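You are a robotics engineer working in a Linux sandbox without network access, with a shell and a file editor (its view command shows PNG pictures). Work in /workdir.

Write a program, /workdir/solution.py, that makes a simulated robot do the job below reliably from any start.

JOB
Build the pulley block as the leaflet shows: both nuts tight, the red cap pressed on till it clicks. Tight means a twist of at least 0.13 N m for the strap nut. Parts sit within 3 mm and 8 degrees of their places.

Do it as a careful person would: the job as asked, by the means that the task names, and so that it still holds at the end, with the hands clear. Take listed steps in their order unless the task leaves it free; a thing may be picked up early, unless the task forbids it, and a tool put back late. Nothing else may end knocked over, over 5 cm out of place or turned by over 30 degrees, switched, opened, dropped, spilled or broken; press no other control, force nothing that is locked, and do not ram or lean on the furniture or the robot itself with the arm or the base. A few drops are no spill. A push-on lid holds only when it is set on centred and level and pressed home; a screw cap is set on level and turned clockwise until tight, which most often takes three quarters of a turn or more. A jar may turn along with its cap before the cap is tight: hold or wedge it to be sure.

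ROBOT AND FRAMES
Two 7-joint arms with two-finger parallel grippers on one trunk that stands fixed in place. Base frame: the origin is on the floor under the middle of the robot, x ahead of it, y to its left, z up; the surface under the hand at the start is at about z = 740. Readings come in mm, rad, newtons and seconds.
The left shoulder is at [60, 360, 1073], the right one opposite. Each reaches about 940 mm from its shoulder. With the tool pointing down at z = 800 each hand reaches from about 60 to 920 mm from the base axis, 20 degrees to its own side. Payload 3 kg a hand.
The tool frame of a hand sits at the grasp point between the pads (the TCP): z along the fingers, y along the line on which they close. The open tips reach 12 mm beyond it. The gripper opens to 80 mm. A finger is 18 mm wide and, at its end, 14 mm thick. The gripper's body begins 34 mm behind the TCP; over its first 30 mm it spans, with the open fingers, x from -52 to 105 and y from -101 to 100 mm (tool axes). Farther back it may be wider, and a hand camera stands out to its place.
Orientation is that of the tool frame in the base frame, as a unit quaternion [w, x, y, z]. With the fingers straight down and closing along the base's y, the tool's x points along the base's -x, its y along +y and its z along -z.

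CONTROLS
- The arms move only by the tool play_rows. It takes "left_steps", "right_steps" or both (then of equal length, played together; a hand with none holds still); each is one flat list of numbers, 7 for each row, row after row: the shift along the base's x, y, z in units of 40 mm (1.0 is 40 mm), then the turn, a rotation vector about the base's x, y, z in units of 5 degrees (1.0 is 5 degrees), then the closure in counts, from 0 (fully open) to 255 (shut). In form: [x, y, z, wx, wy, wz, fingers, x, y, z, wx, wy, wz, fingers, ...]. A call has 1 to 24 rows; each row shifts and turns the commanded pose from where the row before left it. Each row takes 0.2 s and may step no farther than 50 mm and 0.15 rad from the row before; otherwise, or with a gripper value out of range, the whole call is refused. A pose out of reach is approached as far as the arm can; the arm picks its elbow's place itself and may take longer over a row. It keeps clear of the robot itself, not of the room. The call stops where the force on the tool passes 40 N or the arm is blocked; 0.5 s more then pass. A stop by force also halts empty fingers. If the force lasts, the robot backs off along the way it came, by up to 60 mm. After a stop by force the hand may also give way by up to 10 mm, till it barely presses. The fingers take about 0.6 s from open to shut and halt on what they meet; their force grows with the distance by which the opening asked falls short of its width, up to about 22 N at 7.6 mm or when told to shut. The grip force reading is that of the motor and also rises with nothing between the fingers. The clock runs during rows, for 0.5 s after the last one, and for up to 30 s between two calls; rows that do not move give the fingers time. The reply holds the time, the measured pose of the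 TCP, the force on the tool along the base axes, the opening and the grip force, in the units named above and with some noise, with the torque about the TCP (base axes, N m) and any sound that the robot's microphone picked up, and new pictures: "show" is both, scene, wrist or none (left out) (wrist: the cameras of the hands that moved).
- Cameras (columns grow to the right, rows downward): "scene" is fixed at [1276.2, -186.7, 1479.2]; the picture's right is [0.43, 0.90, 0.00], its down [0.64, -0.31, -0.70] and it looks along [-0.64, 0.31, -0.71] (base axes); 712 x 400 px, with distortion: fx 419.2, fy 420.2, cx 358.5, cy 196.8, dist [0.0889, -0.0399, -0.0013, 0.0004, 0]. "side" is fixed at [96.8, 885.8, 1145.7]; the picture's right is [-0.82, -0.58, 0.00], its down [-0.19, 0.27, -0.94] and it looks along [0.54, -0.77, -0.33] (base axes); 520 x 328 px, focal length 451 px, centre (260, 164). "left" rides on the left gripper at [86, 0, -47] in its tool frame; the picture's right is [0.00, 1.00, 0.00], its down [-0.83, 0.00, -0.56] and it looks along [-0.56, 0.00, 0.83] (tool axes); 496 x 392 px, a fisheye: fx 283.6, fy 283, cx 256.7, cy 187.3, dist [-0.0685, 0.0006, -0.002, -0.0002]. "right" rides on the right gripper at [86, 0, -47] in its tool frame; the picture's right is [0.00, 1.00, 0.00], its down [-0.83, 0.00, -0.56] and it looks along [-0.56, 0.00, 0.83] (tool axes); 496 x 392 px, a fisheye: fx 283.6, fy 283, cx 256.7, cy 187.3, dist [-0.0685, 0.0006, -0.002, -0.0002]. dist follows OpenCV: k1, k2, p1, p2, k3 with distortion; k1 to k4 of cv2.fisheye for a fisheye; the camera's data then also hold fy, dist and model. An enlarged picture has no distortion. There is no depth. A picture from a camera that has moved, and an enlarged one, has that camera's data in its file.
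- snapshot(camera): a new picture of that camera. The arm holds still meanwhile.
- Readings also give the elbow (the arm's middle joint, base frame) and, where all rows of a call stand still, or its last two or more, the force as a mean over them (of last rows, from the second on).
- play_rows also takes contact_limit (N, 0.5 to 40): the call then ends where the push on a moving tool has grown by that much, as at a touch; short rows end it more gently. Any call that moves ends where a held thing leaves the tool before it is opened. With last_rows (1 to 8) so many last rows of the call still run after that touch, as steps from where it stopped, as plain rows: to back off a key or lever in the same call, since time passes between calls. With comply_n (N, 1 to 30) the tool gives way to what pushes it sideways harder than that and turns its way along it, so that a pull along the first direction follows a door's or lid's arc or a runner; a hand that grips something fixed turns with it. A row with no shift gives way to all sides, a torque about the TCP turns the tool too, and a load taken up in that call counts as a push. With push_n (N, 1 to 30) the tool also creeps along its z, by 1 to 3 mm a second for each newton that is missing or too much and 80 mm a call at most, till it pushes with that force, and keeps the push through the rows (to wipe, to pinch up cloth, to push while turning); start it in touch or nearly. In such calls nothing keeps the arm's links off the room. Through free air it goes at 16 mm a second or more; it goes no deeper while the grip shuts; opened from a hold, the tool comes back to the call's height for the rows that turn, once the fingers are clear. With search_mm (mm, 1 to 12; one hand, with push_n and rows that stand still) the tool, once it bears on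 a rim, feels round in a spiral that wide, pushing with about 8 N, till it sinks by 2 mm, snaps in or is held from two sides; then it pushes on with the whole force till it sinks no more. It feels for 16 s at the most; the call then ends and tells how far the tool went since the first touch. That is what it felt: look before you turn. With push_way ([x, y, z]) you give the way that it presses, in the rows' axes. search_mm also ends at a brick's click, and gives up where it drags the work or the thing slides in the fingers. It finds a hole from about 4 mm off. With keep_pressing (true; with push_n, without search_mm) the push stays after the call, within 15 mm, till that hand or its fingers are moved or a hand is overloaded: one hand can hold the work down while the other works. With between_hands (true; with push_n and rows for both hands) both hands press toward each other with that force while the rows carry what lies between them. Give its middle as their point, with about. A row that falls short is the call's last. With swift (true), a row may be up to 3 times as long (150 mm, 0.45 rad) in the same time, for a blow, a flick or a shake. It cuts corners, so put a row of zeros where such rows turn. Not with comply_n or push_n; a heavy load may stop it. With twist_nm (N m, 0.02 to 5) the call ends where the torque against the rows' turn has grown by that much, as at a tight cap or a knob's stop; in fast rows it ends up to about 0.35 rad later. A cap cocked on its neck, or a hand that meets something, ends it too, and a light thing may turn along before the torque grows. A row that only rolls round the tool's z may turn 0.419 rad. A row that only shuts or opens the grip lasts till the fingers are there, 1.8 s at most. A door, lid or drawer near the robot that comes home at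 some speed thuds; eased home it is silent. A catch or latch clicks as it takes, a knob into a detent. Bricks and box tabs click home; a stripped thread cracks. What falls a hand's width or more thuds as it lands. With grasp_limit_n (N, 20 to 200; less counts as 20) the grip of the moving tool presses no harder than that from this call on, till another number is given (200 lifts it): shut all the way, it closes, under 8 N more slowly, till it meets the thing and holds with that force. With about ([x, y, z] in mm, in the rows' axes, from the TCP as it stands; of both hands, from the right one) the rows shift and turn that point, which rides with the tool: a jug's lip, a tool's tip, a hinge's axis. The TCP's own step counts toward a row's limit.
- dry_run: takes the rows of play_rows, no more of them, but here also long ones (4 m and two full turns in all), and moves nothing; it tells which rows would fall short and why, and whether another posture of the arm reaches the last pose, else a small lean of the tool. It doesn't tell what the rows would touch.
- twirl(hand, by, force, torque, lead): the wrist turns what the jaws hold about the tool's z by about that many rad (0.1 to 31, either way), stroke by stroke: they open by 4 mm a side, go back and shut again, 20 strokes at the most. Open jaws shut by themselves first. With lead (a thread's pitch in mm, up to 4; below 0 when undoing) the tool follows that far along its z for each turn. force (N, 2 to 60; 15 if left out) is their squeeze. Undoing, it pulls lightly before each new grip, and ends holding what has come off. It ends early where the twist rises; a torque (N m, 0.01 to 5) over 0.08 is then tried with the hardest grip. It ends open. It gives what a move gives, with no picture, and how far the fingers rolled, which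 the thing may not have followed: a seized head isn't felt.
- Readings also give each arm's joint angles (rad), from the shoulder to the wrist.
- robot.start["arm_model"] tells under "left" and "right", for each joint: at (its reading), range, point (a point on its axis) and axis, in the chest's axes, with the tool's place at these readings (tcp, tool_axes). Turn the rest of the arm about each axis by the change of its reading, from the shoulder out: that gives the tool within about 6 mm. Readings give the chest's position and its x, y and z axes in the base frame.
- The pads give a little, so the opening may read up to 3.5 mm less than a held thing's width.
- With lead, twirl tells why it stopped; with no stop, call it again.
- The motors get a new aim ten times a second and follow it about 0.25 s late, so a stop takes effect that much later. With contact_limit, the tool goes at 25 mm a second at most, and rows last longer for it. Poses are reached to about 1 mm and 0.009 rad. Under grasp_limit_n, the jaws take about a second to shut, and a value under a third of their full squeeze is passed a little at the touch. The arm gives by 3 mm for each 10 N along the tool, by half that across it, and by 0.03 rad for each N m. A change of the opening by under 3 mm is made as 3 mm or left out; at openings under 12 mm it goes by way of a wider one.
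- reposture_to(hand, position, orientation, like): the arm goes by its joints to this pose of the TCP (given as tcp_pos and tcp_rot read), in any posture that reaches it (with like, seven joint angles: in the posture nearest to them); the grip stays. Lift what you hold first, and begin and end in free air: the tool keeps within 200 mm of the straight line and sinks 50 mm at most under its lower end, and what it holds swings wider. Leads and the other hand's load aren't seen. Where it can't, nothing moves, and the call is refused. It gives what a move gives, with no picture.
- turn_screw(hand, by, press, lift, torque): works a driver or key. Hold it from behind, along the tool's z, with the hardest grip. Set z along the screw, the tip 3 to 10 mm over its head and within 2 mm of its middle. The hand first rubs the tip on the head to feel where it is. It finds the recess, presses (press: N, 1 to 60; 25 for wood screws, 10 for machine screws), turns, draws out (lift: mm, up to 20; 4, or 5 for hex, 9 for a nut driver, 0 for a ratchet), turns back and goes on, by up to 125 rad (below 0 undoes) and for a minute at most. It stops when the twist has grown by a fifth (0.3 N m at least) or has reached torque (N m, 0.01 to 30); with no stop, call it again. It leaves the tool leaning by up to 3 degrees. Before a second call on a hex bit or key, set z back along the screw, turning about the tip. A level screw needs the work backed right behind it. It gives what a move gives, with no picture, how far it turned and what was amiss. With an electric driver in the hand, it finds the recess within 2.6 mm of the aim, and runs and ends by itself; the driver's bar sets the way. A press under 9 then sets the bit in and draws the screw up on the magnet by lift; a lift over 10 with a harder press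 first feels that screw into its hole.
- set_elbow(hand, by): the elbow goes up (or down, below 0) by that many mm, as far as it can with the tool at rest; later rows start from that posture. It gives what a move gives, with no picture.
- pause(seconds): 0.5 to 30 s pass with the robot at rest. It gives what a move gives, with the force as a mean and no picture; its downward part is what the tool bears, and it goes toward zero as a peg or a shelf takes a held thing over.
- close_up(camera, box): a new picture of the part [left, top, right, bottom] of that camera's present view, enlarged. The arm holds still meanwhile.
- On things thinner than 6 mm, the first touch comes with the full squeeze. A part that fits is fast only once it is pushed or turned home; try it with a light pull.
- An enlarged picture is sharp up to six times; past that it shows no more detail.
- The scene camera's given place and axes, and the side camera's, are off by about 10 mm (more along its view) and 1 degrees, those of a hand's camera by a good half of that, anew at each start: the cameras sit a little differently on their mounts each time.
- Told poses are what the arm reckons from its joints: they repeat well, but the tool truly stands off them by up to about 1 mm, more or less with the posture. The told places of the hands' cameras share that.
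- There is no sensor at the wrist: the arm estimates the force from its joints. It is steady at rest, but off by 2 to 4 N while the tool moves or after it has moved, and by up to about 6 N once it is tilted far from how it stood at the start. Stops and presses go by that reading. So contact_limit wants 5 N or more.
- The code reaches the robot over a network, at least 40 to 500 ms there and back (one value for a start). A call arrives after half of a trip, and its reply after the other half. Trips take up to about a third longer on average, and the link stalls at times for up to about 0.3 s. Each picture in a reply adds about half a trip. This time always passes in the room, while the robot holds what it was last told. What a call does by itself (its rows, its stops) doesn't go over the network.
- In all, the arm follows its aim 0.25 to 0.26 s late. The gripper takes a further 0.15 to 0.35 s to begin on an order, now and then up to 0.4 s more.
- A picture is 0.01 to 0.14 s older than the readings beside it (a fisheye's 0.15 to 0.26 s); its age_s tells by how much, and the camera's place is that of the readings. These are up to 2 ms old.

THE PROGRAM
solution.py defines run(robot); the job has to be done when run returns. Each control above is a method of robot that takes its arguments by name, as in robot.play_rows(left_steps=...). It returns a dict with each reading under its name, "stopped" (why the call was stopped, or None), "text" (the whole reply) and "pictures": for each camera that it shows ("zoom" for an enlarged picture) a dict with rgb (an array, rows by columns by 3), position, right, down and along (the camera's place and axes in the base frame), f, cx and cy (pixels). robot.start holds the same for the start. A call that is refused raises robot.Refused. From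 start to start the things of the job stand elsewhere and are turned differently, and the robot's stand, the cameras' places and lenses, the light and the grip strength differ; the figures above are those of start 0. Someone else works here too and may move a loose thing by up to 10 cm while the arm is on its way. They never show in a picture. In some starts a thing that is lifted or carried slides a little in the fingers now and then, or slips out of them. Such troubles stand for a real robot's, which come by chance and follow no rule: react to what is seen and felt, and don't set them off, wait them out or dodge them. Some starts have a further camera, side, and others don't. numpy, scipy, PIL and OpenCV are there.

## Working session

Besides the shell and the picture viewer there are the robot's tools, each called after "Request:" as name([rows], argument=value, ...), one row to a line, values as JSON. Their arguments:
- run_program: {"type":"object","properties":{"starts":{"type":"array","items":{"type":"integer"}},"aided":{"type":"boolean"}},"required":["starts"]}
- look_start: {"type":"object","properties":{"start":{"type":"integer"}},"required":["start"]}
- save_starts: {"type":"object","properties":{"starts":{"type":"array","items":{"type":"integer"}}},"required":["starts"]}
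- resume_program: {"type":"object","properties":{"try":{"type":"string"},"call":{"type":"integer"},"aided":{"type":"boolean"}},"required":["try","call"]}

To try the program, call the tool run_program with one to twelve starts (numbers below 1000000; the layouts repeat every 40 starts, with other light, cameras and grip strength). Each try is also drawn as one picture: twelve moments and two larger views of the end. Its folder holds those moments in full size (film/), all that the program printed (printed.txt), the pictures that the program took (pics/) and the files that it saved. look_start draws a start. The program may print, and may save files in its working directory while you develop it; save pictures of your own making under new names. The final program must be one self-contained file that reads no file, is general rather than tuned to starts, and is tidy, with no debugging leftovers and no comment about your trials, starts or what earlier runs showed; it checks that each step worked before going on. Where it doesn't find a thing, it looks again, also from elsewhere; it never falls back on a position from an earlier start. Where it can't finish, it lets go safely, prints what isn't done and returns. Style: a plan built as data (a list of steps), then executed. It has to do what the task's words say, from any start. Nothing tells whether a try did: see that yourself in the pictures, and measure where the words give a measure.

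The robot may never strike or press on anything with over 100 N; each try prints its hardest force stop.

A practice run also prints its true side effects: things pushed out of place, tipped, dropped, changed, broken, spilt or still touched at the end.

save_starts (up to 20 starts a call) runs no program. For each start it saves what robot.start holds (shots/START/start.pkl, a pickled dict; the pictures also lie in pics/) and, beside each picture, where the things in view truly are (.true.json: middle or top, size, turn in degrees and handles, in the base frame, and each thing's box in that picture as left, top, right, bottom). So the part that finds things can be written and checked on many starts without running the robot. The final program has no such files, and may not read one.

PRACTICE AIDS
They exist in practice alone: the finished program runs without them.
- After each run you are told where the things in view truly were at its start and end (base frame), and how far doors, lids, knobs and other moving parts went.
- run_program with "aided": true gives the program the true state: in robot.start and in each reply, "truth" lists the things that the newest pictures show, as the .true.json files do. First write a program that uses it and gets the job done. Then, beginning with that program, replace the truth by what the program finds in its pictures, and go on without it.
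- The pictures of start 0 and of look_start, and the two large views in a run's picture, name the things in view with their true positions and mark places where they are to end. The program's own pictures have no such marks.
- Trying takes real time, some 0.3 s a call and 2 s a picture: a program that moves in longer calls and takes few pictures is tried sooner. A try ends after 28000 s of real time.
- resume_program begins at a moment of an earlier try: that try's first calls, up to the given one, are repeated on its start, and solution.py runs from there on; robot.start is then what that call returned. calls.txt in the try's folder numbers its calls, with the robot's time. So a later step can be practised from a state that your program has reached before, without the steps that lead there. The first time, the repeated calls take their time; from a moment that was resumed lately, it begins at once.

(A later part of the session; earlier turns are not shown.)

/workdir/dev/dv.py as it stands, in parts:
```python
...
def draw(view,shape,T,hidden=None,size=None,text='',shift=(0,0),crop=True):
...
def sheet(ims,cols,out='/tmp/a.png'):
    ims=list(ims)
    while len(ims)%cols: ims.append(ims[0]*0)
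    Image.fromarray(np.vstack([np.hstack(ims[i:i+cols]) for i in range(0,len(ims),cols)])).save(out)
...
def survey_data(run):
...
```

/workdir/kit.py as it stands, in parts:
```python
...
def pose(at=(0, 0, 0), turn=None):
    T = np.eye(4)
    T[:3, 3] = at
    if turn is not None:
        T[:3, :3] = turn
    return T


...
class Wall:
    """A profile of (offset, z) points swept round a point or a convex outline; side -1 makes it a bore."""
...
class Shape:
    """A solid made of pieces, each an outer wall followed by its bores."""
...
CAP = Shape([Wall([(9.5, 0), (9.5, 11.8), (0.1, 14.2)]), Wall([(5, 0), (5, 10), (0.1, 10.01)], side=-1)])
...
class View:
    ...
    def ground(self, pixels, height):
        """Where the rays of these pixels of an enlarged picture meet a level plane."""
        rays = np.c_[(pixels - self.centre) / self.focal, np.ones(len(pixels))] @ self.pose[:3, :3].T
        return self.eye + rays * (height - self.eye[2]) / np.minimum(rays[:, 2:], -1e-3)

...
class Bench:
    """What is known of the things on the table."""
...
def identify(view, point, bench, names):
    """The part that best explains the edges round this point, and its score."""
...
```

View /tmp/a.png

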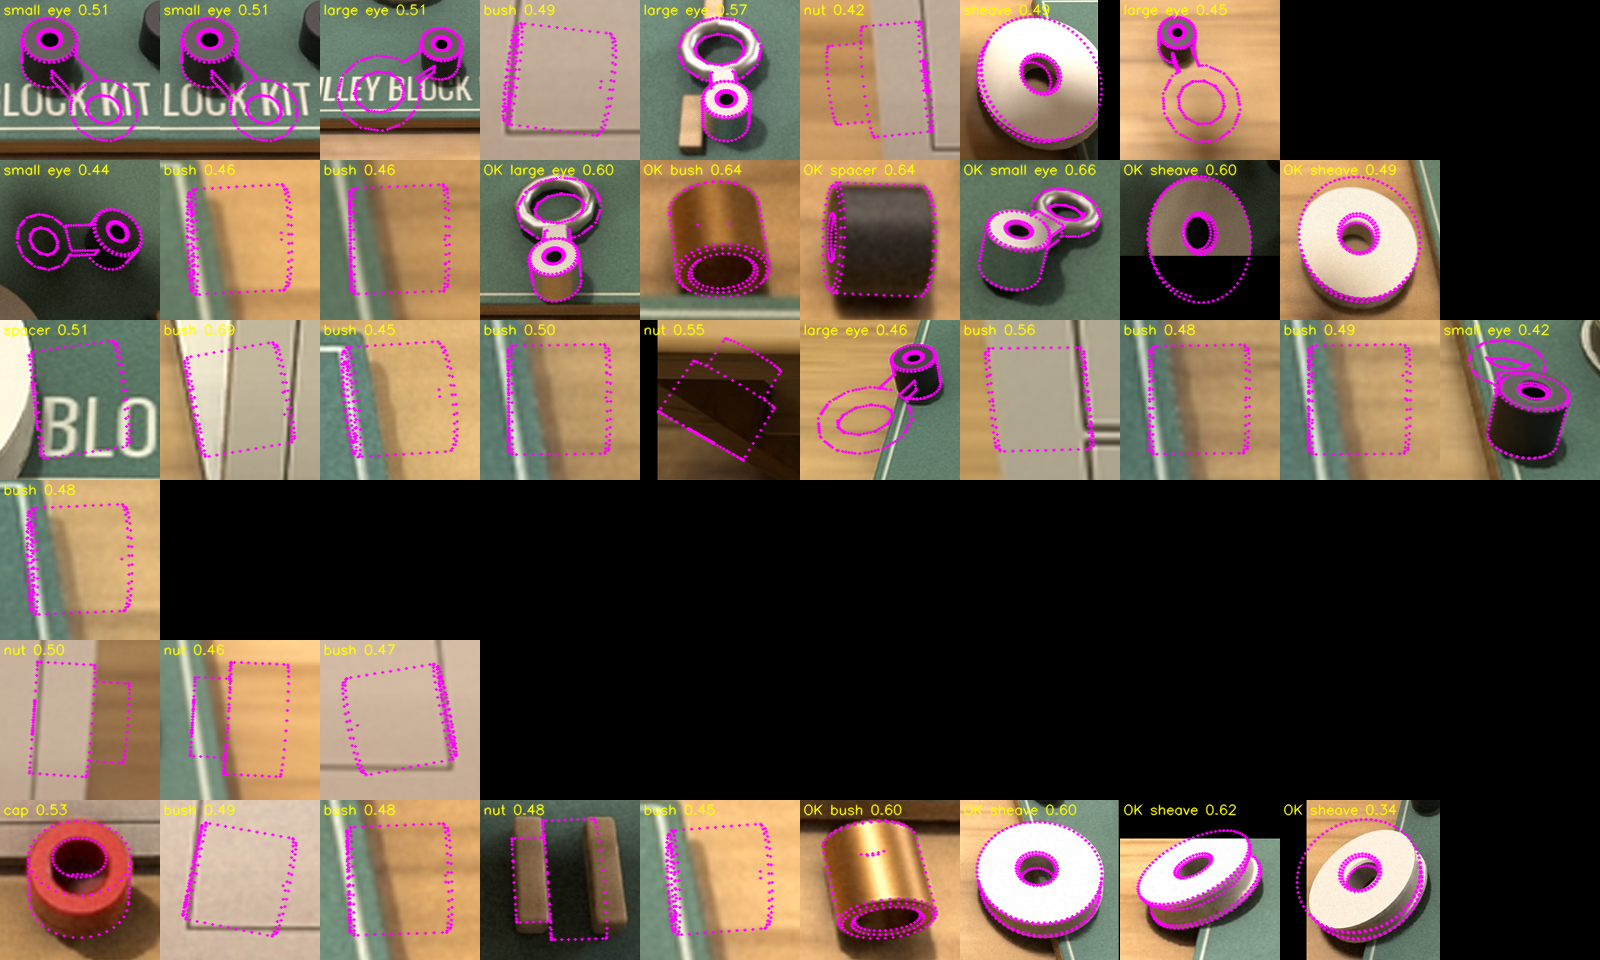

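```bash
cd /workdir; cat > /tmp/d.py <<'E'
from dv import *
ims=[]
for run,at in (('019_start6',None),('019_start1',(176,76)),('019_start8',(175,-164)),('018_start0',(147,-172)),('019_start11',(64,-139)),('019_start12',(203,-267))):
    tiles,mat=survey_data(run); best=None
    for v in tiles:
        r=v.rgb.astype(float); m=cv2.blur(((r[...,0]>2.2*r[...,1])&(r[...,0]>90)&(r[...,2]>.5*r[...,1])).astype(np.float32),(31,31)); k=np.unravel_index(m.argmax(),m.shape)
        p=v.ground(np.array([k[::-1]],float),750)[0]
        if at is not None and np.linalg.norm((p-mat[:3,3])[:2]-at)>20: continue
        if best is None or m.max()>best[0]: best=(m.max(),v,p)
    _,v,p=best; b=Bench(mat); s,part=identify(v,p,b,['cap']); print(run,p-mat[:3,3],s,part.tilt,part.middle)
    ims.append(draw(v,CAP,part.pose,size=300,text='%.2f'%s)); ims.append(draw(v,Shape([Wall([(9.5,0),(9.5,.01)])]),part.pose@pose((0,0,7)),size=300,shift=(0,0)))
sheet(ims[0::2]+ims[1::2],6)
E
./py /tmp/d.py
```

```text
019_start6 [ 245.45 -108.04    1.  ] 0.614355782775192 85.40507972137459 [958.44 -57.77 750.49]
019_start1 [178.5   76.38   1.  ] 0.7704922459854676 87.86056981068558 [843.24  24.69 746.51]
019_start8 [ 172.35 -165.22    1.  ] 0.6164369795316762 92.36110722602574 [ 785.78 -113.52  747.84]
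018_start0 [ 152.73 -174.5     1.  ] 0.7930732867539655 0.2946762756156813 [861.92 -71.24 755.72]
019_start11 [  64.48 -141.94    1.  ] 0.8054342062283998 0.7770827042810241 [827.94 -39.09 756.82]
019_start12 [ 202.18 -267.1     1.  ] 0.7152077116030696 0.7994518267100781 [ 919.68 -215.71  744.93]
```

View /tmp/a.png

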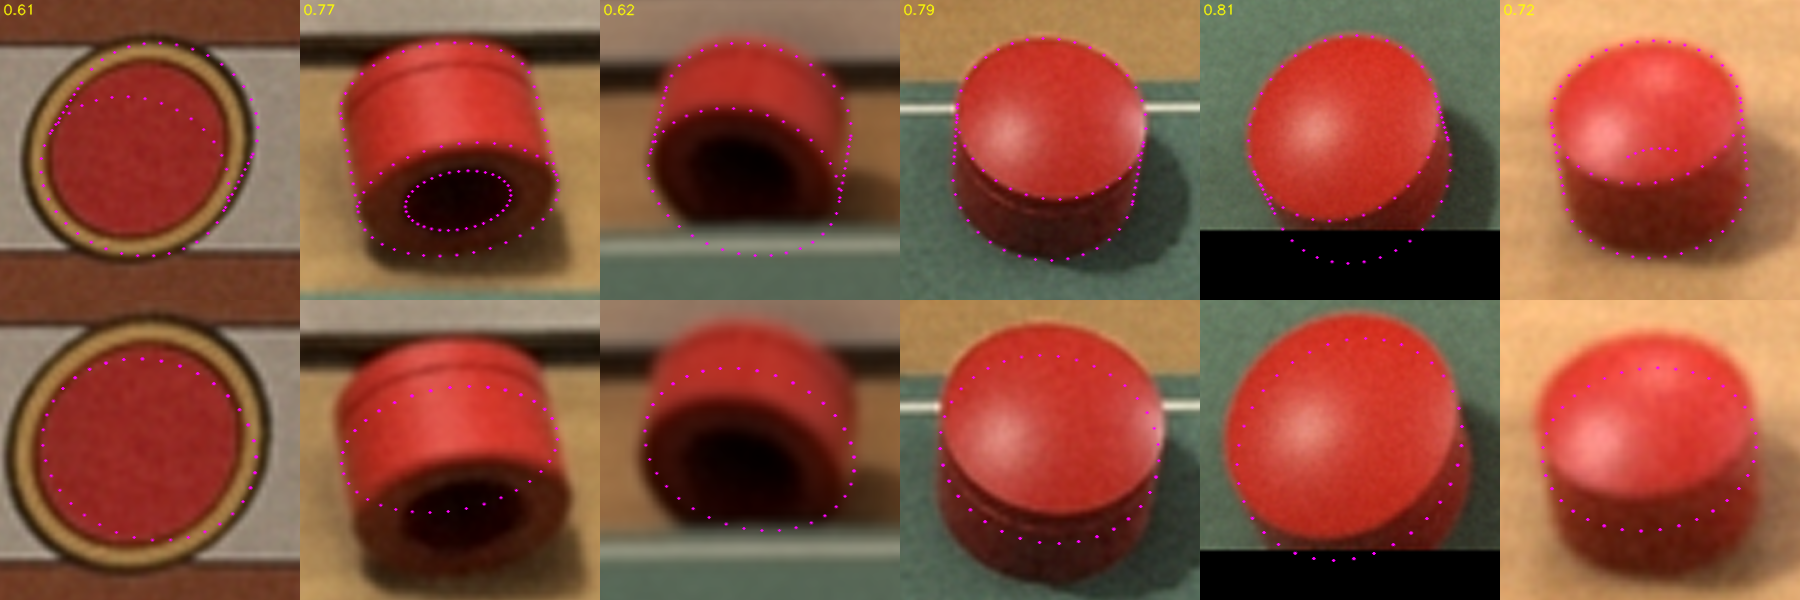

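```bash
cd /workdir && ls && wc -l src/*.py && cat build.sh && cat src/a_geometry.py src/b_shapes.py
```

```text
__pycache__
build.sh
dev
kit.py
lib.py
mont.py
pics
py
runs
shots
solution.py
src
start0
truth.py
   95 src/a_geometry.py
  111 src/b_shapes.py
  157 src/c_parts.py
  229 src/d_vision.py
  150 src/e_arm.py
   99 src/f_bench.py
  151 src/g_finding.py
   69 src/h_terrain.py
  208 src/i_planning.py
 1269 total
#!/bin/bash
cd /workdir; cat src/*.py > kit.py
"""Builds the pulley block of the leaflet with two arms and their hand cameras.

Lengths are in mm and poses are 4 x 4 matrices. The frame of a part has its origin in the middle of its
underside and its z along its bore.
"""
import functools
import itertools
from collections import Counter
from dataclasses import dataclass, field

import cv2
import numpy as np
from scipy.spatial import ConvexHull
from scipy.spatial.transform import Rotation

# ---------------------------------------------------------------- poses

UP = np.array([0.0, 0.0, 1.0])


def unit(v):
    v = np.asarray(v, float)
    return v / np.maximum(np.linalg.norm(v, axis=-1, keepdims=True), 1e-12)


def pose(at=(0, 0, 0), turn=None):
    T = np.eye(4)
    T[:3, 3] = at
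    if turn is not None:
        T[:3, :3] = turn
    return T


def about(axis, degrees):
    return Rotation.from_rotvec(unit(axis) * np.radians(degrees)).as_matrix()


def rotvec(R):
    return Rotation.from_matrix(R).as_rotvec()


def inverse(T):
    return pose(-T[:3, :3].T @ T[:3, 3], T[:3, :3].T)


def carry(T, points):
    return np.asarray(points, float) @ T[:3, :3].T + T[:3, 3]


def carry_all(poses, points):
    """The points as each of a stack of poses carries them."""
    return points @ poses[:, :3, :3].transpose(0, 2, 1) + poses[:, None, :3, 3]


def shifted(T, by):
    moved = np.array(T)
    moved[..., :3, 3] += by
    return moved


def twisted(T, twist):
    """T shifted by the first three numbers and turned about its origin by the last three."""
    return pose(T[:3, 3] + twist[:3], Rotation.from_rotvec(twist[3:]).as_matrix() @ T[:3, :3])


def swing(a, b):
    """The shortest turn that takes direction a to direction b."""
    axis = np.cross(a, b)
    if np.linalg.norm(axis) < 1e-9:
        axis = np.cross(a, [0.3, 0.5, 0.8])
    return about(axis, angle(a, b))


def angle(a, b):
    return float(np.degrees(np.arccos(np.clip(unit(a) @ unit(b), -1, 1))))


def heading(v):
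    return np.degrees(np.arctan2(v[..., 1], v[..., 0]))


def lean(T):
    """The angle between the tool's z and straight down, for a pose or a stack of poses."""
    return np.degrees(np.arccos(np.clip(-T[..., 2, 2], -1, 1)))


def wrap(degrees, period=360):
    return (degrees + period / 2) % period - period / 2


def hand_turn(yaw=0.0, pitch=0.0, roll=0.0):
    """Fingers down with the camera toward the robot; a positive pitch lowers the camera."""
    return about(UP, yaw) @ about((1, 0, 0), roll) @ about((0, -1, 0), pitch) @ np.diag([-1.0, 1.0, -1.0])


# ---------------------------------------------------------------- shapes


class Wall:
    """A profile of (offset, z) points swept round a point or a convex outline; side -1 makes it a bore."""

    def __init__(self, profile, at=(0, 0), outline=None, side=1, creases=True):
        self.offset, self.z = np.array(profile, float).T
        self.at, self.side, self.creases, self.outline = np.array(at, float), side, creases, outline
        if outline is None:
            turns = np.linspace(0, 2 * np.pi, 36 if self.offset.max() < 15 else 72, endpoint=False)
            self.outward = np.c_[np.cos(turns), np.sin(turns)]
            self.path = 0 * self.outward + self.at
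        else:
            along = unit(np.roll(outline, -1, 0) - np.roll(outline, 1, 0))
            self.outward = np.c_[along[:, 1], -along[:, 0]]
            self.path = outline + self.at
        self.support = (self.path * self.outward).sum(1)

    def gap(self, points):
        if self.outline is None:
            out = np.hypot(points[..., 0] - self.at[0], points[..., 1] - self.at[1])
        else:
            out = (points[..., :2] @ self.outward[::2].T - self.support[::2]).max(-1)
        return self.side * (out - np.interp(points[..., 2], self.z, self.offset))

    def samples(self):
        """Rows of point, tangent, the normals of the two faces that meet there, and whether they form a crease."""
        out = np.c_[self.outward, np.zeros(len(self.path))]
        along = np.cross(UP, out)
        rings = [np.c_[self.path + o * self.outward, np.full(len(out), z)] for o, z in zip(self.offset, self.z)]
        slopes = unit(np.c_[np.diff(self.z), -np.diff(self.offset)]) * self.side
        faces = [0 * out - UP] + [a * out + b * UP for a, b in slopes] + [0 * out + UP]
        rows = []
        for ring, below, above in zip(rings, faces, faces[1:]):
            crease = self.creases & ((below * above).sum(1) < 0.9)
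            rows.append(np.c_[ring, along, below, above, crease])
        for low, high, face in zip(rings, rings[1:], faces[1:]):
            count = int(np.linalg.norm(high[0] - low[0]) / 1.2) if self.side > 0 else 0
            before, after = face + np.roll(face, 1, 0), face + np.roll(face, -1, 0)
            for share in (np.arange(count) + 0.5) / max(count, 1):
                rows.append(np.c_[low + share * (high - low), unit(high - low), before, after, np.zeros(len(out))])
        return np.vstack(rows)


class Shape:
    """A solid made of pieces, each an outer wall followed by its bores."""

    def __init__(self, *pieces):
        self.pieces = pieces
        rows = np.vstack([wall.samples() for piece in pieces for wall in piece])
        self.points, self.tangents, self.face_a, self.face_b = (rows[:, k:k + 3] for k in (0, 3, 6, 9))
        self.crease = rows[:, 12] > 0
        self.low, self.high = self.points.min(0), self.points.max(0)
        self.middle = (self.low + self.high) / 2
        self.radius = np.linalg.norm(self.points - self.middle, axis=1).max()
        outer = [piece[0].samples()[:, :3] for piece in pieces]
        self.hulls = [points[ConvexHull(points).vertices] for points in outer]
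        outer = np.vstack(outer)
        self.skin = outer[np.unique(np.round(outer / 3), axis=0, return_index=True)[1]]

    def gap(self, points):
        """Roughly the distance to the solid, below zero inside."""
        z = points[..., 2]
        return np.min([np.max([piece[0].z[0] - z, z - piece[0].z[-1]] + [wall.gap(points) for wall in piece], 0)
                       for piece in self.pieces], 0)

    def edges(self, eye):
        """Points and tangents of the creases and contours that can be seen from eye."""
        sight = eye - self.points
        a, b = (self.face_a * sight).sum(1) > 0, (self.face_b * sight).sum(1) > 0
        keep = np.flatnonzero((a != b) | (self.crease & a))
        steps = np.geomspace(0.4, 2 * self.radius, 14)
        rays = self.points[keep, None] + unit(sight[keep])[:, None] * steps[:, None]
        keep = keep[self.gap(rays).min(1) > -0.1]
        return self.points[keep], self.tangents[keep]


def barrel(radius, height, chamfer, at=(0, 0)):
    return Wall([(radius - chamfer, 0), (radius, chamfer), (radius, height - chamfer), (radius - chamfer, height)], at)


def bore(radius, height, chamfer, at=(0, 0)):
    return Wall([(radius + chamfer, 0), (radius, chamfer), (radius, height - chamfer), (radius + chamfer, height)],
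                at, side=-1)


def evenly(outline, count=96):
    closed = np.vstack([outline, outline[:1]])
    run = np.r_[0, np.cumsum(np.linalg.norm(np.diff(closed, axis=0), axis=1))]
    at = np.linspace(0, run[-1], count, endpoint=False)
    return np.c_[np.interp(at, run, closed[:, 0]), np.interp(at, run, closed[:, 1])]


def mirrored(*corners, count=96):
    """The outline whose corners in the first quadrant are given, anticlockwise."""
    half = np.vstack([corners, np.array(corners)[::-1] * [-1, 1]])
    return evenly(np.vstack([half, -half]), count)


def oval(half_length, half_width, power):
    t = np.linspace(0, 2 * np.pi, 720, endpoint=False)
    c = np.c_[np.cos(t), np.sin(t)]
    return evenly(np.sign(c) * np.abs(c) ** (2 / power) * [half_length, half_width])


def stadium(half_length, radius):
    t = np.linspace(0, 2 * np.pi, 180, endpoint=False) + 0.01
    return evenly(np.c_[radius * np.cos(t) + np.sign(np.cos(t)) * (half_length - radius), radius * np.sin(t)])
```

```bash
cd /workdir && cat src/c_parts.py src/d_vision.py
```

```text
# ---------------------------------------------------------------- the parts

PIN_SPACING = 44.0


def tube(radius, height, hole):
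    return Shape([barrel(radius, height, 0.5), bore(hole, height, 0.5)])


def plate(outline, height, edge):
    rim = Wall([(-edge, 0), (0, edge), (0, height - edge), (-edge, height)], outline=outline)
    return Shape([rim, bore(5.5, height, 0.4)] + [bore(3.55, height, 0.4, (x, 0)) for x in (PIN_SPACING, -PIN_SPACING)])


def eye(middle, radius, wire):
    t, corners = np.linspace(-np.pi / 2, np.pi / 2, 9), np.radians(np.arange(0, 360, 30))
    loop = evenly(radius * np.c_[np.cos(corners), np.sin(corners)], 72)
    ring = [Wall(np.c_[side * wire * np.cos(t), 7.5 + wire * np.sin(t)], (middle, 0), loop, side, creases=False)
            for side in (1, -1)]
    neck = Wall([(0, 5.2), (0, 9.8)], (12.5, 0), evenly(oval(5.5, 4.9, 20), 40))
    return Shape([barrel(9, 15, 0.5), bore(3.4, 15, 0.5)], ring, [neck])


@dataclass(frozen=True, eq=False)
class Grip:
    """A way to hold a part: the pads close to width along the y of frame, on a band that runs along its z."""
    width: float
    band: float
    frame: np.ndarray
    cost: float = 0.0
    aside: float = 0.0  # a hand that stands off the middle by this much draws the part over as it shuts

    @property
    def opening(self):
        return min(self.width + 9 + 2 * abs(self.aside), 80)


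def round_grips(width, low, high, length=None):
    """Across the bore; a part of this length may lie on its side, and be held by its ends or from rim to rim."""
    grips = [Grip(width, high - low, pose((low + high) / 2 * UP), abs(aside) * 0.6, aside)
             for aside in ((0, -14, 14, -24, 24) if length else (0,))]
    for skew, cost in ((90, 8), (45, 14), (-45, 14)) if length else ():
        turn = about((0, 1, 0), -90) @ about(UP, skew)
        grips.append(Grip(abs(turn[1, 1]) * width + abs(turn[2, 1]) * length, 10, pose(length / 2 * UP, turn), cost))
    return grips


def plate_grips(width, height, places, asides):
    return [Grip(width, height, pose((x, 0, height / 2)), abs(x) / 10 + 8 * bool(aside) + abs(aside) / 3, aside)
            for x in sorted({*places, *np.negative(places)}) for aside in sorted({*asides, *np.negative(asides)})]


def eye_grips(middle, radius):
    """By the boss, by the ring, or from end to end."""
    return [*(Grip(18, 15, pose((0, 0, 7.5), about(UP, yaw)), abs(yaw) / 10) for yaw in range(-45, 46, 15)),
            Grip(2 * radius, 5, pose((middle, 0, 7.5)), 14),
            Grip(middle + radius + 9, 5, pose(((middle + radius - 9) / 2, 0, 7.5), about(UP, 90)), 14)]


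@dataclass(frozen=True, eq=False)
class Kind:
    shape: Shape
    colour: str
    grips: list
    rests: tuple = (0,)  # the tilts about its y at which it may lie
    round: bool = True
    flips: bool = True  # either face may be the top

    @property
    def flat(self):
        return not self.round and len(self.shape.pieces) == 1

    @property
    def sides(self):
        """The changes of its frame that bring each face to the top that may be there."""
        return [np.eye(4), pose(self.shape.high[2] * UP, about((1, 0, 0), 180))][:1 + self.flips]


SHEAVE = Shape([Wall([(28, 0), (28, 1.7), (23.5, 7), (28, 12.3), (28, 14)]), bore(8.4, 14, 1.0)])
NUT = Shape([Wall([(7.5, 0), (7.5, 6.5), (10.6, 6.51), (10.6, 17)]), Wall([(3.2, 0), (3.2, 17)], side=-1)])
CAP = Shape([Wall([(9.5, 0), (9.5, 11.8), (0.1, 14.2)]), Wall([(5, 0), (5, 10), (0.1, 10.01)], side=-1)])
CHEEK, STRAP = plate(oval(63, 29.5, 2.56), 7, 0.6), plate(stadium(55, 11), 4, 0.4)
KINDS = {
    "bush": Kind(tube(8, 14.4, 5.4), "brass", round_grips(16, 0, 14.4, 14.4), (0, 90)),
    "spacer": Kind(tube(9, 15, 3.4), "black", round_grips(18, 0, 15, 15), (0, 90)),
    "washer": Kind(tube(12, 4, 5.4), "brass", round_grips(24, 0, 4)),
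    "sheave": Kind(SHEAVE, "pale", round_grips(56, 0, 14), (0, 12)),
    "nut": Kind(NUT, "brass", round_grips(21.2, 6.5, 17, 17), (0, 90, 180), flips=False),
    "cap": Kind(CAP, "red", round_grips(19, 3, 11.8, 14), (0, 90, 180), flips=False),
    "cheek": Kind(CHEEK, "teak", plate_grips(59, 7, (0, 22), (0, 6)), round=False),
    "strap": Kind(STRAP, "pale", plate_grips(22, 4, (0, 20, 34, 42), (0, 12, 24)), round=False),
    "large eye": Kind(eye(33, 14, 3.5), "pale", eye_grips(33, 17.5), (-2, 6), round=False),
    "small eye": Kind(eye(27, 8, 2.5), "pale", eye_grips(27, 10.5), (0, 11), round=False),
}

# The base stands in a jig on a mat. The frame of the mat lies on its top, under the centre pin, with x away from the
# robot. The frame of the base is the same but for its x, which runs along the row of pins to the left.
MAT_TOP, MAT_THICKNESS, MAT_HALF = 749.0, 9.0, np.array([160.0, 350.0])
LEAFLET = pose((200, 0, -MAT_THICKNESS), about((0, 1, 0), 25))
LEAFLET_SIZE = np.array([210.0, 300.0])
PIN_TOP = 95.0
PINS = Shape([Wall([(5, 10.5), (5, 92.5), (3.5, PIN_TOP)])],
             *([Wall([(3, 10.5), (3, 92), (2, 94)], (x, 0))] for x in (PIN_SPACING, -PIN_SPACING)))
FOOT = Shape([Wall([(-0.6, 3.5), (0, 4.1), (0, 9.9), (-0.6, 10.5)], outline=oval(63, 29.5, 2.56))])
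JIG = Shape([Wall([(0, 0), (0, 9)], outline=mirrored((73, 21.5), (49.2, 38.9), count=160)),
             Wall([(0, 0), (0, 9)], outline=mirrored((65.5, 16.7), (45.5, 31.3), count=160), side=-1)])
STAND = Shape(*PINS.pieces, *FOOT.pieces, *JIG.pieces)
QUARTER = pose(turn=about(UP, 90))
# Pegs and rests on the mat: x, y, half the length, half the width, height.
RESTS = np.array([(x, 115.5, 3.5, 3.5, 7) for x in (-110, -55, 0)] + [(x, 196, 2, 2, 7) for x in (-103, -41, 21, 83)]
                 + [(25, y, 2, 2, 9) for y in (-105, -165)] + [(85, y, 10, 3, 8) for y in (107, 123)]
                 + [(-49, -138, 18, 4, 4), (-114, -132, 12, 4, 5)] + [(110, y, 15, 3, 8) for y in (-26, 26)]
                 + [(x, y, 22, 4, 8) for x in (-105, 0, 105) for y in (-294, -242)])


# ---------------------------------------------------------------- the plan


@dataclass(frozen=True)
class Step:
    """A part goes on a pin, with its underside at the height seat and its x turned by heading from that of the base."""
    action: str
    name: str
    pin: float
    seat: float
    heading: float = 0.0

    @property
    def place(self):
        return pose((self.pin, 0, self.seat), about(UP, self.heading))


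LEFT, CENTRE, RIGHT = PIN_SPACING, 0.0, -PIN_SPACING
PLAN = [
    Step("thread", "bush", CENTRE, 10.5),
    Step("thread", "sheave", CENTRE, 10.5),
    Step("thread", "spacer", LEFT, 10.5),
    Step("thread", "spacer", RIGHT, 10.5),
    Step("thread", "cheek", CENTRE, 25.5),
    Step("thread", "bush", CENTRE, 32.5),
    Step("thread", "sheave", CENTRE, 32.5),
    Step("thread", "small eye", LEFT, 32.5),
    Step("thread", "large eye", RIGHT, 32.5, heading=180),
    Step("thread", "cheek", CENTRE, 47.5),
    Step("thread", "bush", CENTRE, 54.5),
    Step("thread", "sheave", CENTRE, 54.5),
    Step("thread", "spacer", LEFT, 54.5),
    Step("thread", "spacer", RIGHT, 54.5),
    Step("thread", "cheek", CENTRE, 69.5),
    Step("thread", "strap", CENTRE, 76.5),
    Step("screw", "nut", LEFT, 80.5),
    Step("screw", "nut", RIGHT, 80.5),
    Step("thread", "washer", CENTRE, 80.5),
    Step("press", "cap", CENTRE, 85.5),
]


# ---------------------------------------------------------------- pictures

BINS = 8


def camera_pose(picture):
    u, _, vt = np.linalg.svd(np.array([picture["right"], picture["down"], picture["along"]], float).T)
    return pose(picture["position"], u @ vt)


class View:
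    """A picture, with the camera's told pose corrected by mount."""

    def __init__(self, picture, mount=np.eye(4)):
        self.told = camera_pose(picture)
        self.pose = self.told @ mount
        self.focal = np.array([picture["f"], picture.get("fy", picture["f"])], float)
        self.centre = np.array([picture["cx"], picture["cy"]], float)
        self.model, self.dist = picture.get("model"), picture.get("dist")
        self.rgb = np.ascontiguousarray(picture["rgb"][..., :3])
        self.size = np.array(self.rgb.shape[1::-1])
        self.forget()

    @property
    def eye(self):
        return self.pose[:3, 3]

    def project(self, points):
        q = carry(inverse(self.pose), points)
        if self.model == "fisheye":
            r = np.hypot(q[..., 0], q[..., 1]) + 1e-9
            t = np.arctan2(r, q[..., 2])
            flat = q[..., :2] * (t * np.polyval([*self.dist[::-1], 1], t * t) / r)[..., None]
        else:
            flat = q[..., :2] / np.maximum(q[..., 2:], 1e-3)
        return flat * self.focal + self.centre

    def ground(self, pixels, height):
        """Where the rays of these pixels of an enlarged picture meet a level plane."""
        rays = np.c_[(pixels - self.centre) / self.focal, np.ones(len(pixels))] @ self.pose[:3, :3].T
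        return self.eye + rays * (height - self.eye[2]) / np.minimum(rays[:, 2:], -1e-3)

    def inside(self, pixels, border=2):
        return ((pixels > border) & (pixels < self.size - 1 - border)).all(-1)

    def rates(self, points):
        """How the pixels of these points move with them: an array of 2 x 3 matrices."""
        here = self.project(points)
        return np.stack([self.project(points + 0.01 * axis) - here for axis in np.eye(3)], -1) / 0.01

    def scale(self, point):
        """Pixels for each mm at this point."""
        return float(np.linalg.svd(self.rates(np.array([point], float))[0], compute_uv=False)[1])

    def colours(self, points):
        pixels = self.project(points).astype(np.float32)
        flat = pixels.reshape(-1, pixels.shape[-2], 2)
        return cv2.remap(self.rgb, flat, None, cv2.INTER_LINEAR).reshape(*pixels.shape[:-1], 3)

    def gradients(self):
        """The structure tensor of the log colours (trace, and the doubled direction as a vector), in units of grain."""
        if self.slopes is None:
            image = cv2.GaussianBlur(np.log(self.rgb.astype(np.float32) + 30), (0, 0), 1.0)
            gx, gy = (cv2.Scharr(image, cv2.CV_32F, dx, 1 - dx, scale=1 / 32) for dx in (1, 0))
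            tensor = np.dstack([(gx * gx + gy * gy).sum(2), (gx * gx - gy * gy).sum(2), 2 * (gx * gy).sum(2)])
            self.slopes = tensor / max(12 * float(np.median(tensor[..., 0])), 4e-4)
        return self.slopes

    def forget(self):
        self.slopes = self.layers = None

    def ridges(self):
        """Thin edges: how sure each is, and the direction across it."""
        tensor = self.gradients()
        power = np.hypot(tensor[..., 1], tensor[..., 2])
        way = np.arctan2(tensor[..., 2], tensor[..., 1]) / 2
        grid = np.dstack(np.meshgrid(*(np.arange(n, dtype=np.float32) for n in self.size)))
        step = np.dstack([np.cos(way), np.sin(way)])
        sure = power / (power + 1)
        for sign in (1, -1):
            sure *= power >= cv2.remap(power, grid + sign * step, None, cv2.INTER_LINEAR)
        return sure, way

    def edge_maps(self, shrink):
        """For each direction, how near an edge of that direction is (0 to 255), at 1 / shrink of the resolution."""
        if self.layers is None:
            sure, way = self.ridges()
            self.layers = [(255 * sure * np.cos(way - k * np.pi / BINS) ** 12).astype(np.uint8) for k in range(BINS)]
        maps = [cv2.dilate(layer, np.ones((shrink, shrink), np.uint8))[::shrink, ::shrink] for layer in self.layers]
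        return np.array([np.maximum(layer, cv2.dilate(layer, np.ones((3, 3), np.uint8)) // 3 * 2) for layer in maps])


def model_edges(view, shape, T, hidden=None):
    """The model's edge points that this view should show, with their pixels and the normals there."""
    points, tangents = shape.edges(carry(inverse(T), view.eye))
    points, tangents = carry(T, points), tangents @ T[:3, :3].T
    if hidden is not None:
        keep = ~hidden(view.eye, points)
        points, tangents = points[keep], tangents[keep]
    pixels = view.project(points)
    along = unit(view.project(points + 0.01 * tangents) - pixels)
    return points, pixels, np.c_[-along[:, 1], along[:, 0]]


def spot(view, shape, guesses, reach, hidden=None, grain=0.4):
    """Slides the model's edges over the picture, up to reach from each guess; (score, pose), the best first."""
    scale = view.scale(carry(guesses[0], shape.middle))
    shrink = max(1, int(round(grain * scale)))
    far = int(np.ceil(reach * scale / shrink))
    pad = 2 * far + 1
    maps = np.pad(view.edge_maps(shrink), ((0, 0), (pad, pad), (pad, pad)))
    windows = np.lib.stride_tricks.sliding_window_view(maps, (pad, pad), (1, 2))
    found = []
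    for T in guesses:
        _, pixels, normals = model_edges(view, shape, T, hidden)
        if len(pixels) < 12:
            continue
        some = np.linspace(0, len(pixels) - 1, min(len(pixels), 160)).astype(int)
        corner = np.clip(np.round(pixels[some] / shrink).astype(int) + pad - far, 0, np.array(windows.shape[2:0:-1]) - 1)
        bins = np.round(np.arctan2(normals[some, 1], normals[some, 0]) / np.pi * BINS).astype(int) % BINS
        score = windows[bins, corner[:, 1], corner[:, 0]].sum(0, np.uint16) / (255 * len(some))
        row, column = np.unravel_index(score.argmax(), score.shape)
        found.append((float(score.max()), T, (np.array([column, row]) - far) * shrink))
    return sorted(found, key=lambda item: -item[0])


def slid(view, T, point, shift, normal=UP):
    """T moved across normal so that the picture of point moves by shift."""
    target = view.project(point) + shift
    moved = np.array(point, float)
    for _ in range(3):
        rates = np.vstack([view.rates(moved[None])[0], normal])
        moved += np.linalg.solve(rates, np.r_[target - view.project(moved), 0])
    return shifted(T, moved - point)


def crests(view, pixels, normals, reach):
    """Offsets along each normal, and how surely a like-turned edge lies at each."""
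    steps = np.arange(-reach, reach + 1, dtype=float)
    line = (pixels[:, None] + normals[:, None] * steps[:, None]).astype(np.float32)
    tensor = cv2.remap(view.gradients(), line, None, cv2.INTER_LINEAR)
    doubled = np.c_[normals[:, 0] ** 2 - normals[:, 1] ** 2, 2 * normals[:, 0] * normals[:, 1]]
    aligned = np.maximum((tensor[..., 1:] * doubled[:, None]).sum(-1), 0)
    height = np.sqrt(aligned)
    before, here, after = height[:, :-2], height[:, 1:-1], height[:, 2:]
    power = aligned[:, 1:-1]
    sure = ((here > before) & (here >= after)) * power / (power + 1) * (power / (tensor[:, 1:-1, 0] + 1e-6)) ** 2
    return steps[1:-1] + np.clip(0.5 * (after - before) / (2 * here - before - after + 1e-9), -0.5, 0.5), sure


@dataclass
class Fit:
    pose: np.ndarray
    support: float
    mount: np.ndarray
    misfit: float


def fit_edges(views, shape, T, spread, shifts=None, hidden=None, mount_spread=None, widths=(0.7, 0.5, 0.35, 0.25)):
    """Fits the pose to the edges in the views.

    spread is the doubt in T (three lengths, three angles in degrees, about the shape's middle). Each view may sit
    a little off, as the arm's told pose does; with mount_spread the camera's mount is fitted as well.
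    """
    start = centre = T @ pose(shape.middle)
    offset = pose(-shape.middle)
    shifts = np.zeros((len(views), 2)) if shifts is None else np.array(shifts, float)
    scales = [view.scale(centre[:3, 3]) for view in views]
    mount = first_mount = inverse(views[0].told) @ views[0].pose
    to_radians = np.repeat([1, np.pi / 180], 3)
    doubt = np.r_[spread * to_radians, (mount_spread or [1e-4] * 6) * to_radians, np.repeat(scales, 2) * 0.12]
    finest = [max(0.1, 0.9 / scale) for scale in scales]
    supports = [0.0]
    for width in [*widths, 0.17, 0.12, 0, 0, 0]:
        error = np.r_[centre[:3, 3] - start[:3, 3], rotvec(centre[:3, :3] @ start[:3, :3].T),
                      mount[:3, 3] - first_mount[:3, 3], rotvec(mount[:3, :3] @ first_mount[:3, :3].T), shifts.ravel()]
        normal_matrix, pull = np.diag(doubt ** -2.0), -error / doubt ** 2
        supports = []
        for k, (view, scale) in enumerate(zip(views, scales)):
            points, pixels, normals = model_edges(view, shape, centre @ offset, hidden)
            pixels = pixels + shifts[k]
            keep = view.inside(pixels)
            if keep.sum() < 8:
                supports.append(0.0)
                continue
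            points, pixels, normals = points[keep], pixels[keep], normals[keep]
            sigma = max(width, finest[k]) * scale
            offsets, sure = crests(view, pixels, normals, int(3 * sigma) + 2)
            weights = sure * np.exp(-0.5 * (offsets / sigma) ** 2)
            total = weights.sum(1)
            target = (weights * offsets).sum(1) / (total + 1e-9)
            supports.append(float((sure * np.exp(-0.125 * (offsets / sigma) ** 2)).max(1).mean()))
            rate = np.einsum("nij,ni->nj", view.rates(points), normals)
            rows = np.zeros((len(points), len(doubt)))
            rows[:, :6] = np.c_[rate, np.cross(points - centre[:3, 3], rate)]
            rows[:, 6:12] = -np.c_[rate @ view.told[:3, :3], np.cross(points - view.eye, rate) @ view.told[:3, :3]]
            rows[:, 12 + 2 * k:14 + 2 * k] = normals
            weight = total / (total + 0.15) / (1.5 * sigma) ** 2
            normal_matrix += rows.T @ (rows * weight[:, None])
            pull += rows.T @ (weight * target)
        step = np.linalg.solve(normal_matrix, pull)
        centre = twisted(centre, step[:6])
        shifts += step[12:].reshape(-1, 2)
        if mount_spread:
            mount = twisted(mount, step[6:12])
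            for view in views:
                view.pose = view.told @ mount
    misfit = float(np.max(np.linalg.norm(shifts, axis=1) / scales))
    return Fit(centre @ offset, float(np.mean(supports)), mount, misfit)


def fit_mount(views, shape, T, reach):
    """Fits the camera's mount to views of one fixed thing from several sides."""
    middle, seen = carry(T, shape.middle), []
    for view in views:
        sight = unit(middle - view.eye)
        guesses = [shifted(T, depth * sight) for depth in np.arange(-reach, reach + 1, 6)]
        _, guess, shift = spot(view, shape, guesses, reach, grain=1.2)[0]
        seen.append(carry(slid(view, guess, carry(guess, shape.middle), shift, sight), shape.middle) - middle)
    rows = np.vstack([np.c_[np.eye(3), -view.pose[:3, :3]] for view in views] + [0.2 * np.eye(6)[3:]])
    solved = np.linalg.lstsq(rows, np.r_[np.ravel(seen), 0, 0, 0], rcond=None)[0]
    T = shifted(T, solved[:3])
    for view in views:
        view.pose = view.pose @ pose(solved[3:])
    shifts = [spot(view, shape, [T], 4, grain=0.8)[0][2] for view in views]
    return fit_edges(views, shape, T, [5, 5, 5, 1, 1, 2], shifts, mount_spread=[5, 5, 5, 0.7, 0.7, 0.7],
                     widths=(1.5, 1.5, 1, 1, 0.7, 0.5, 0.35, 0.25))
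```

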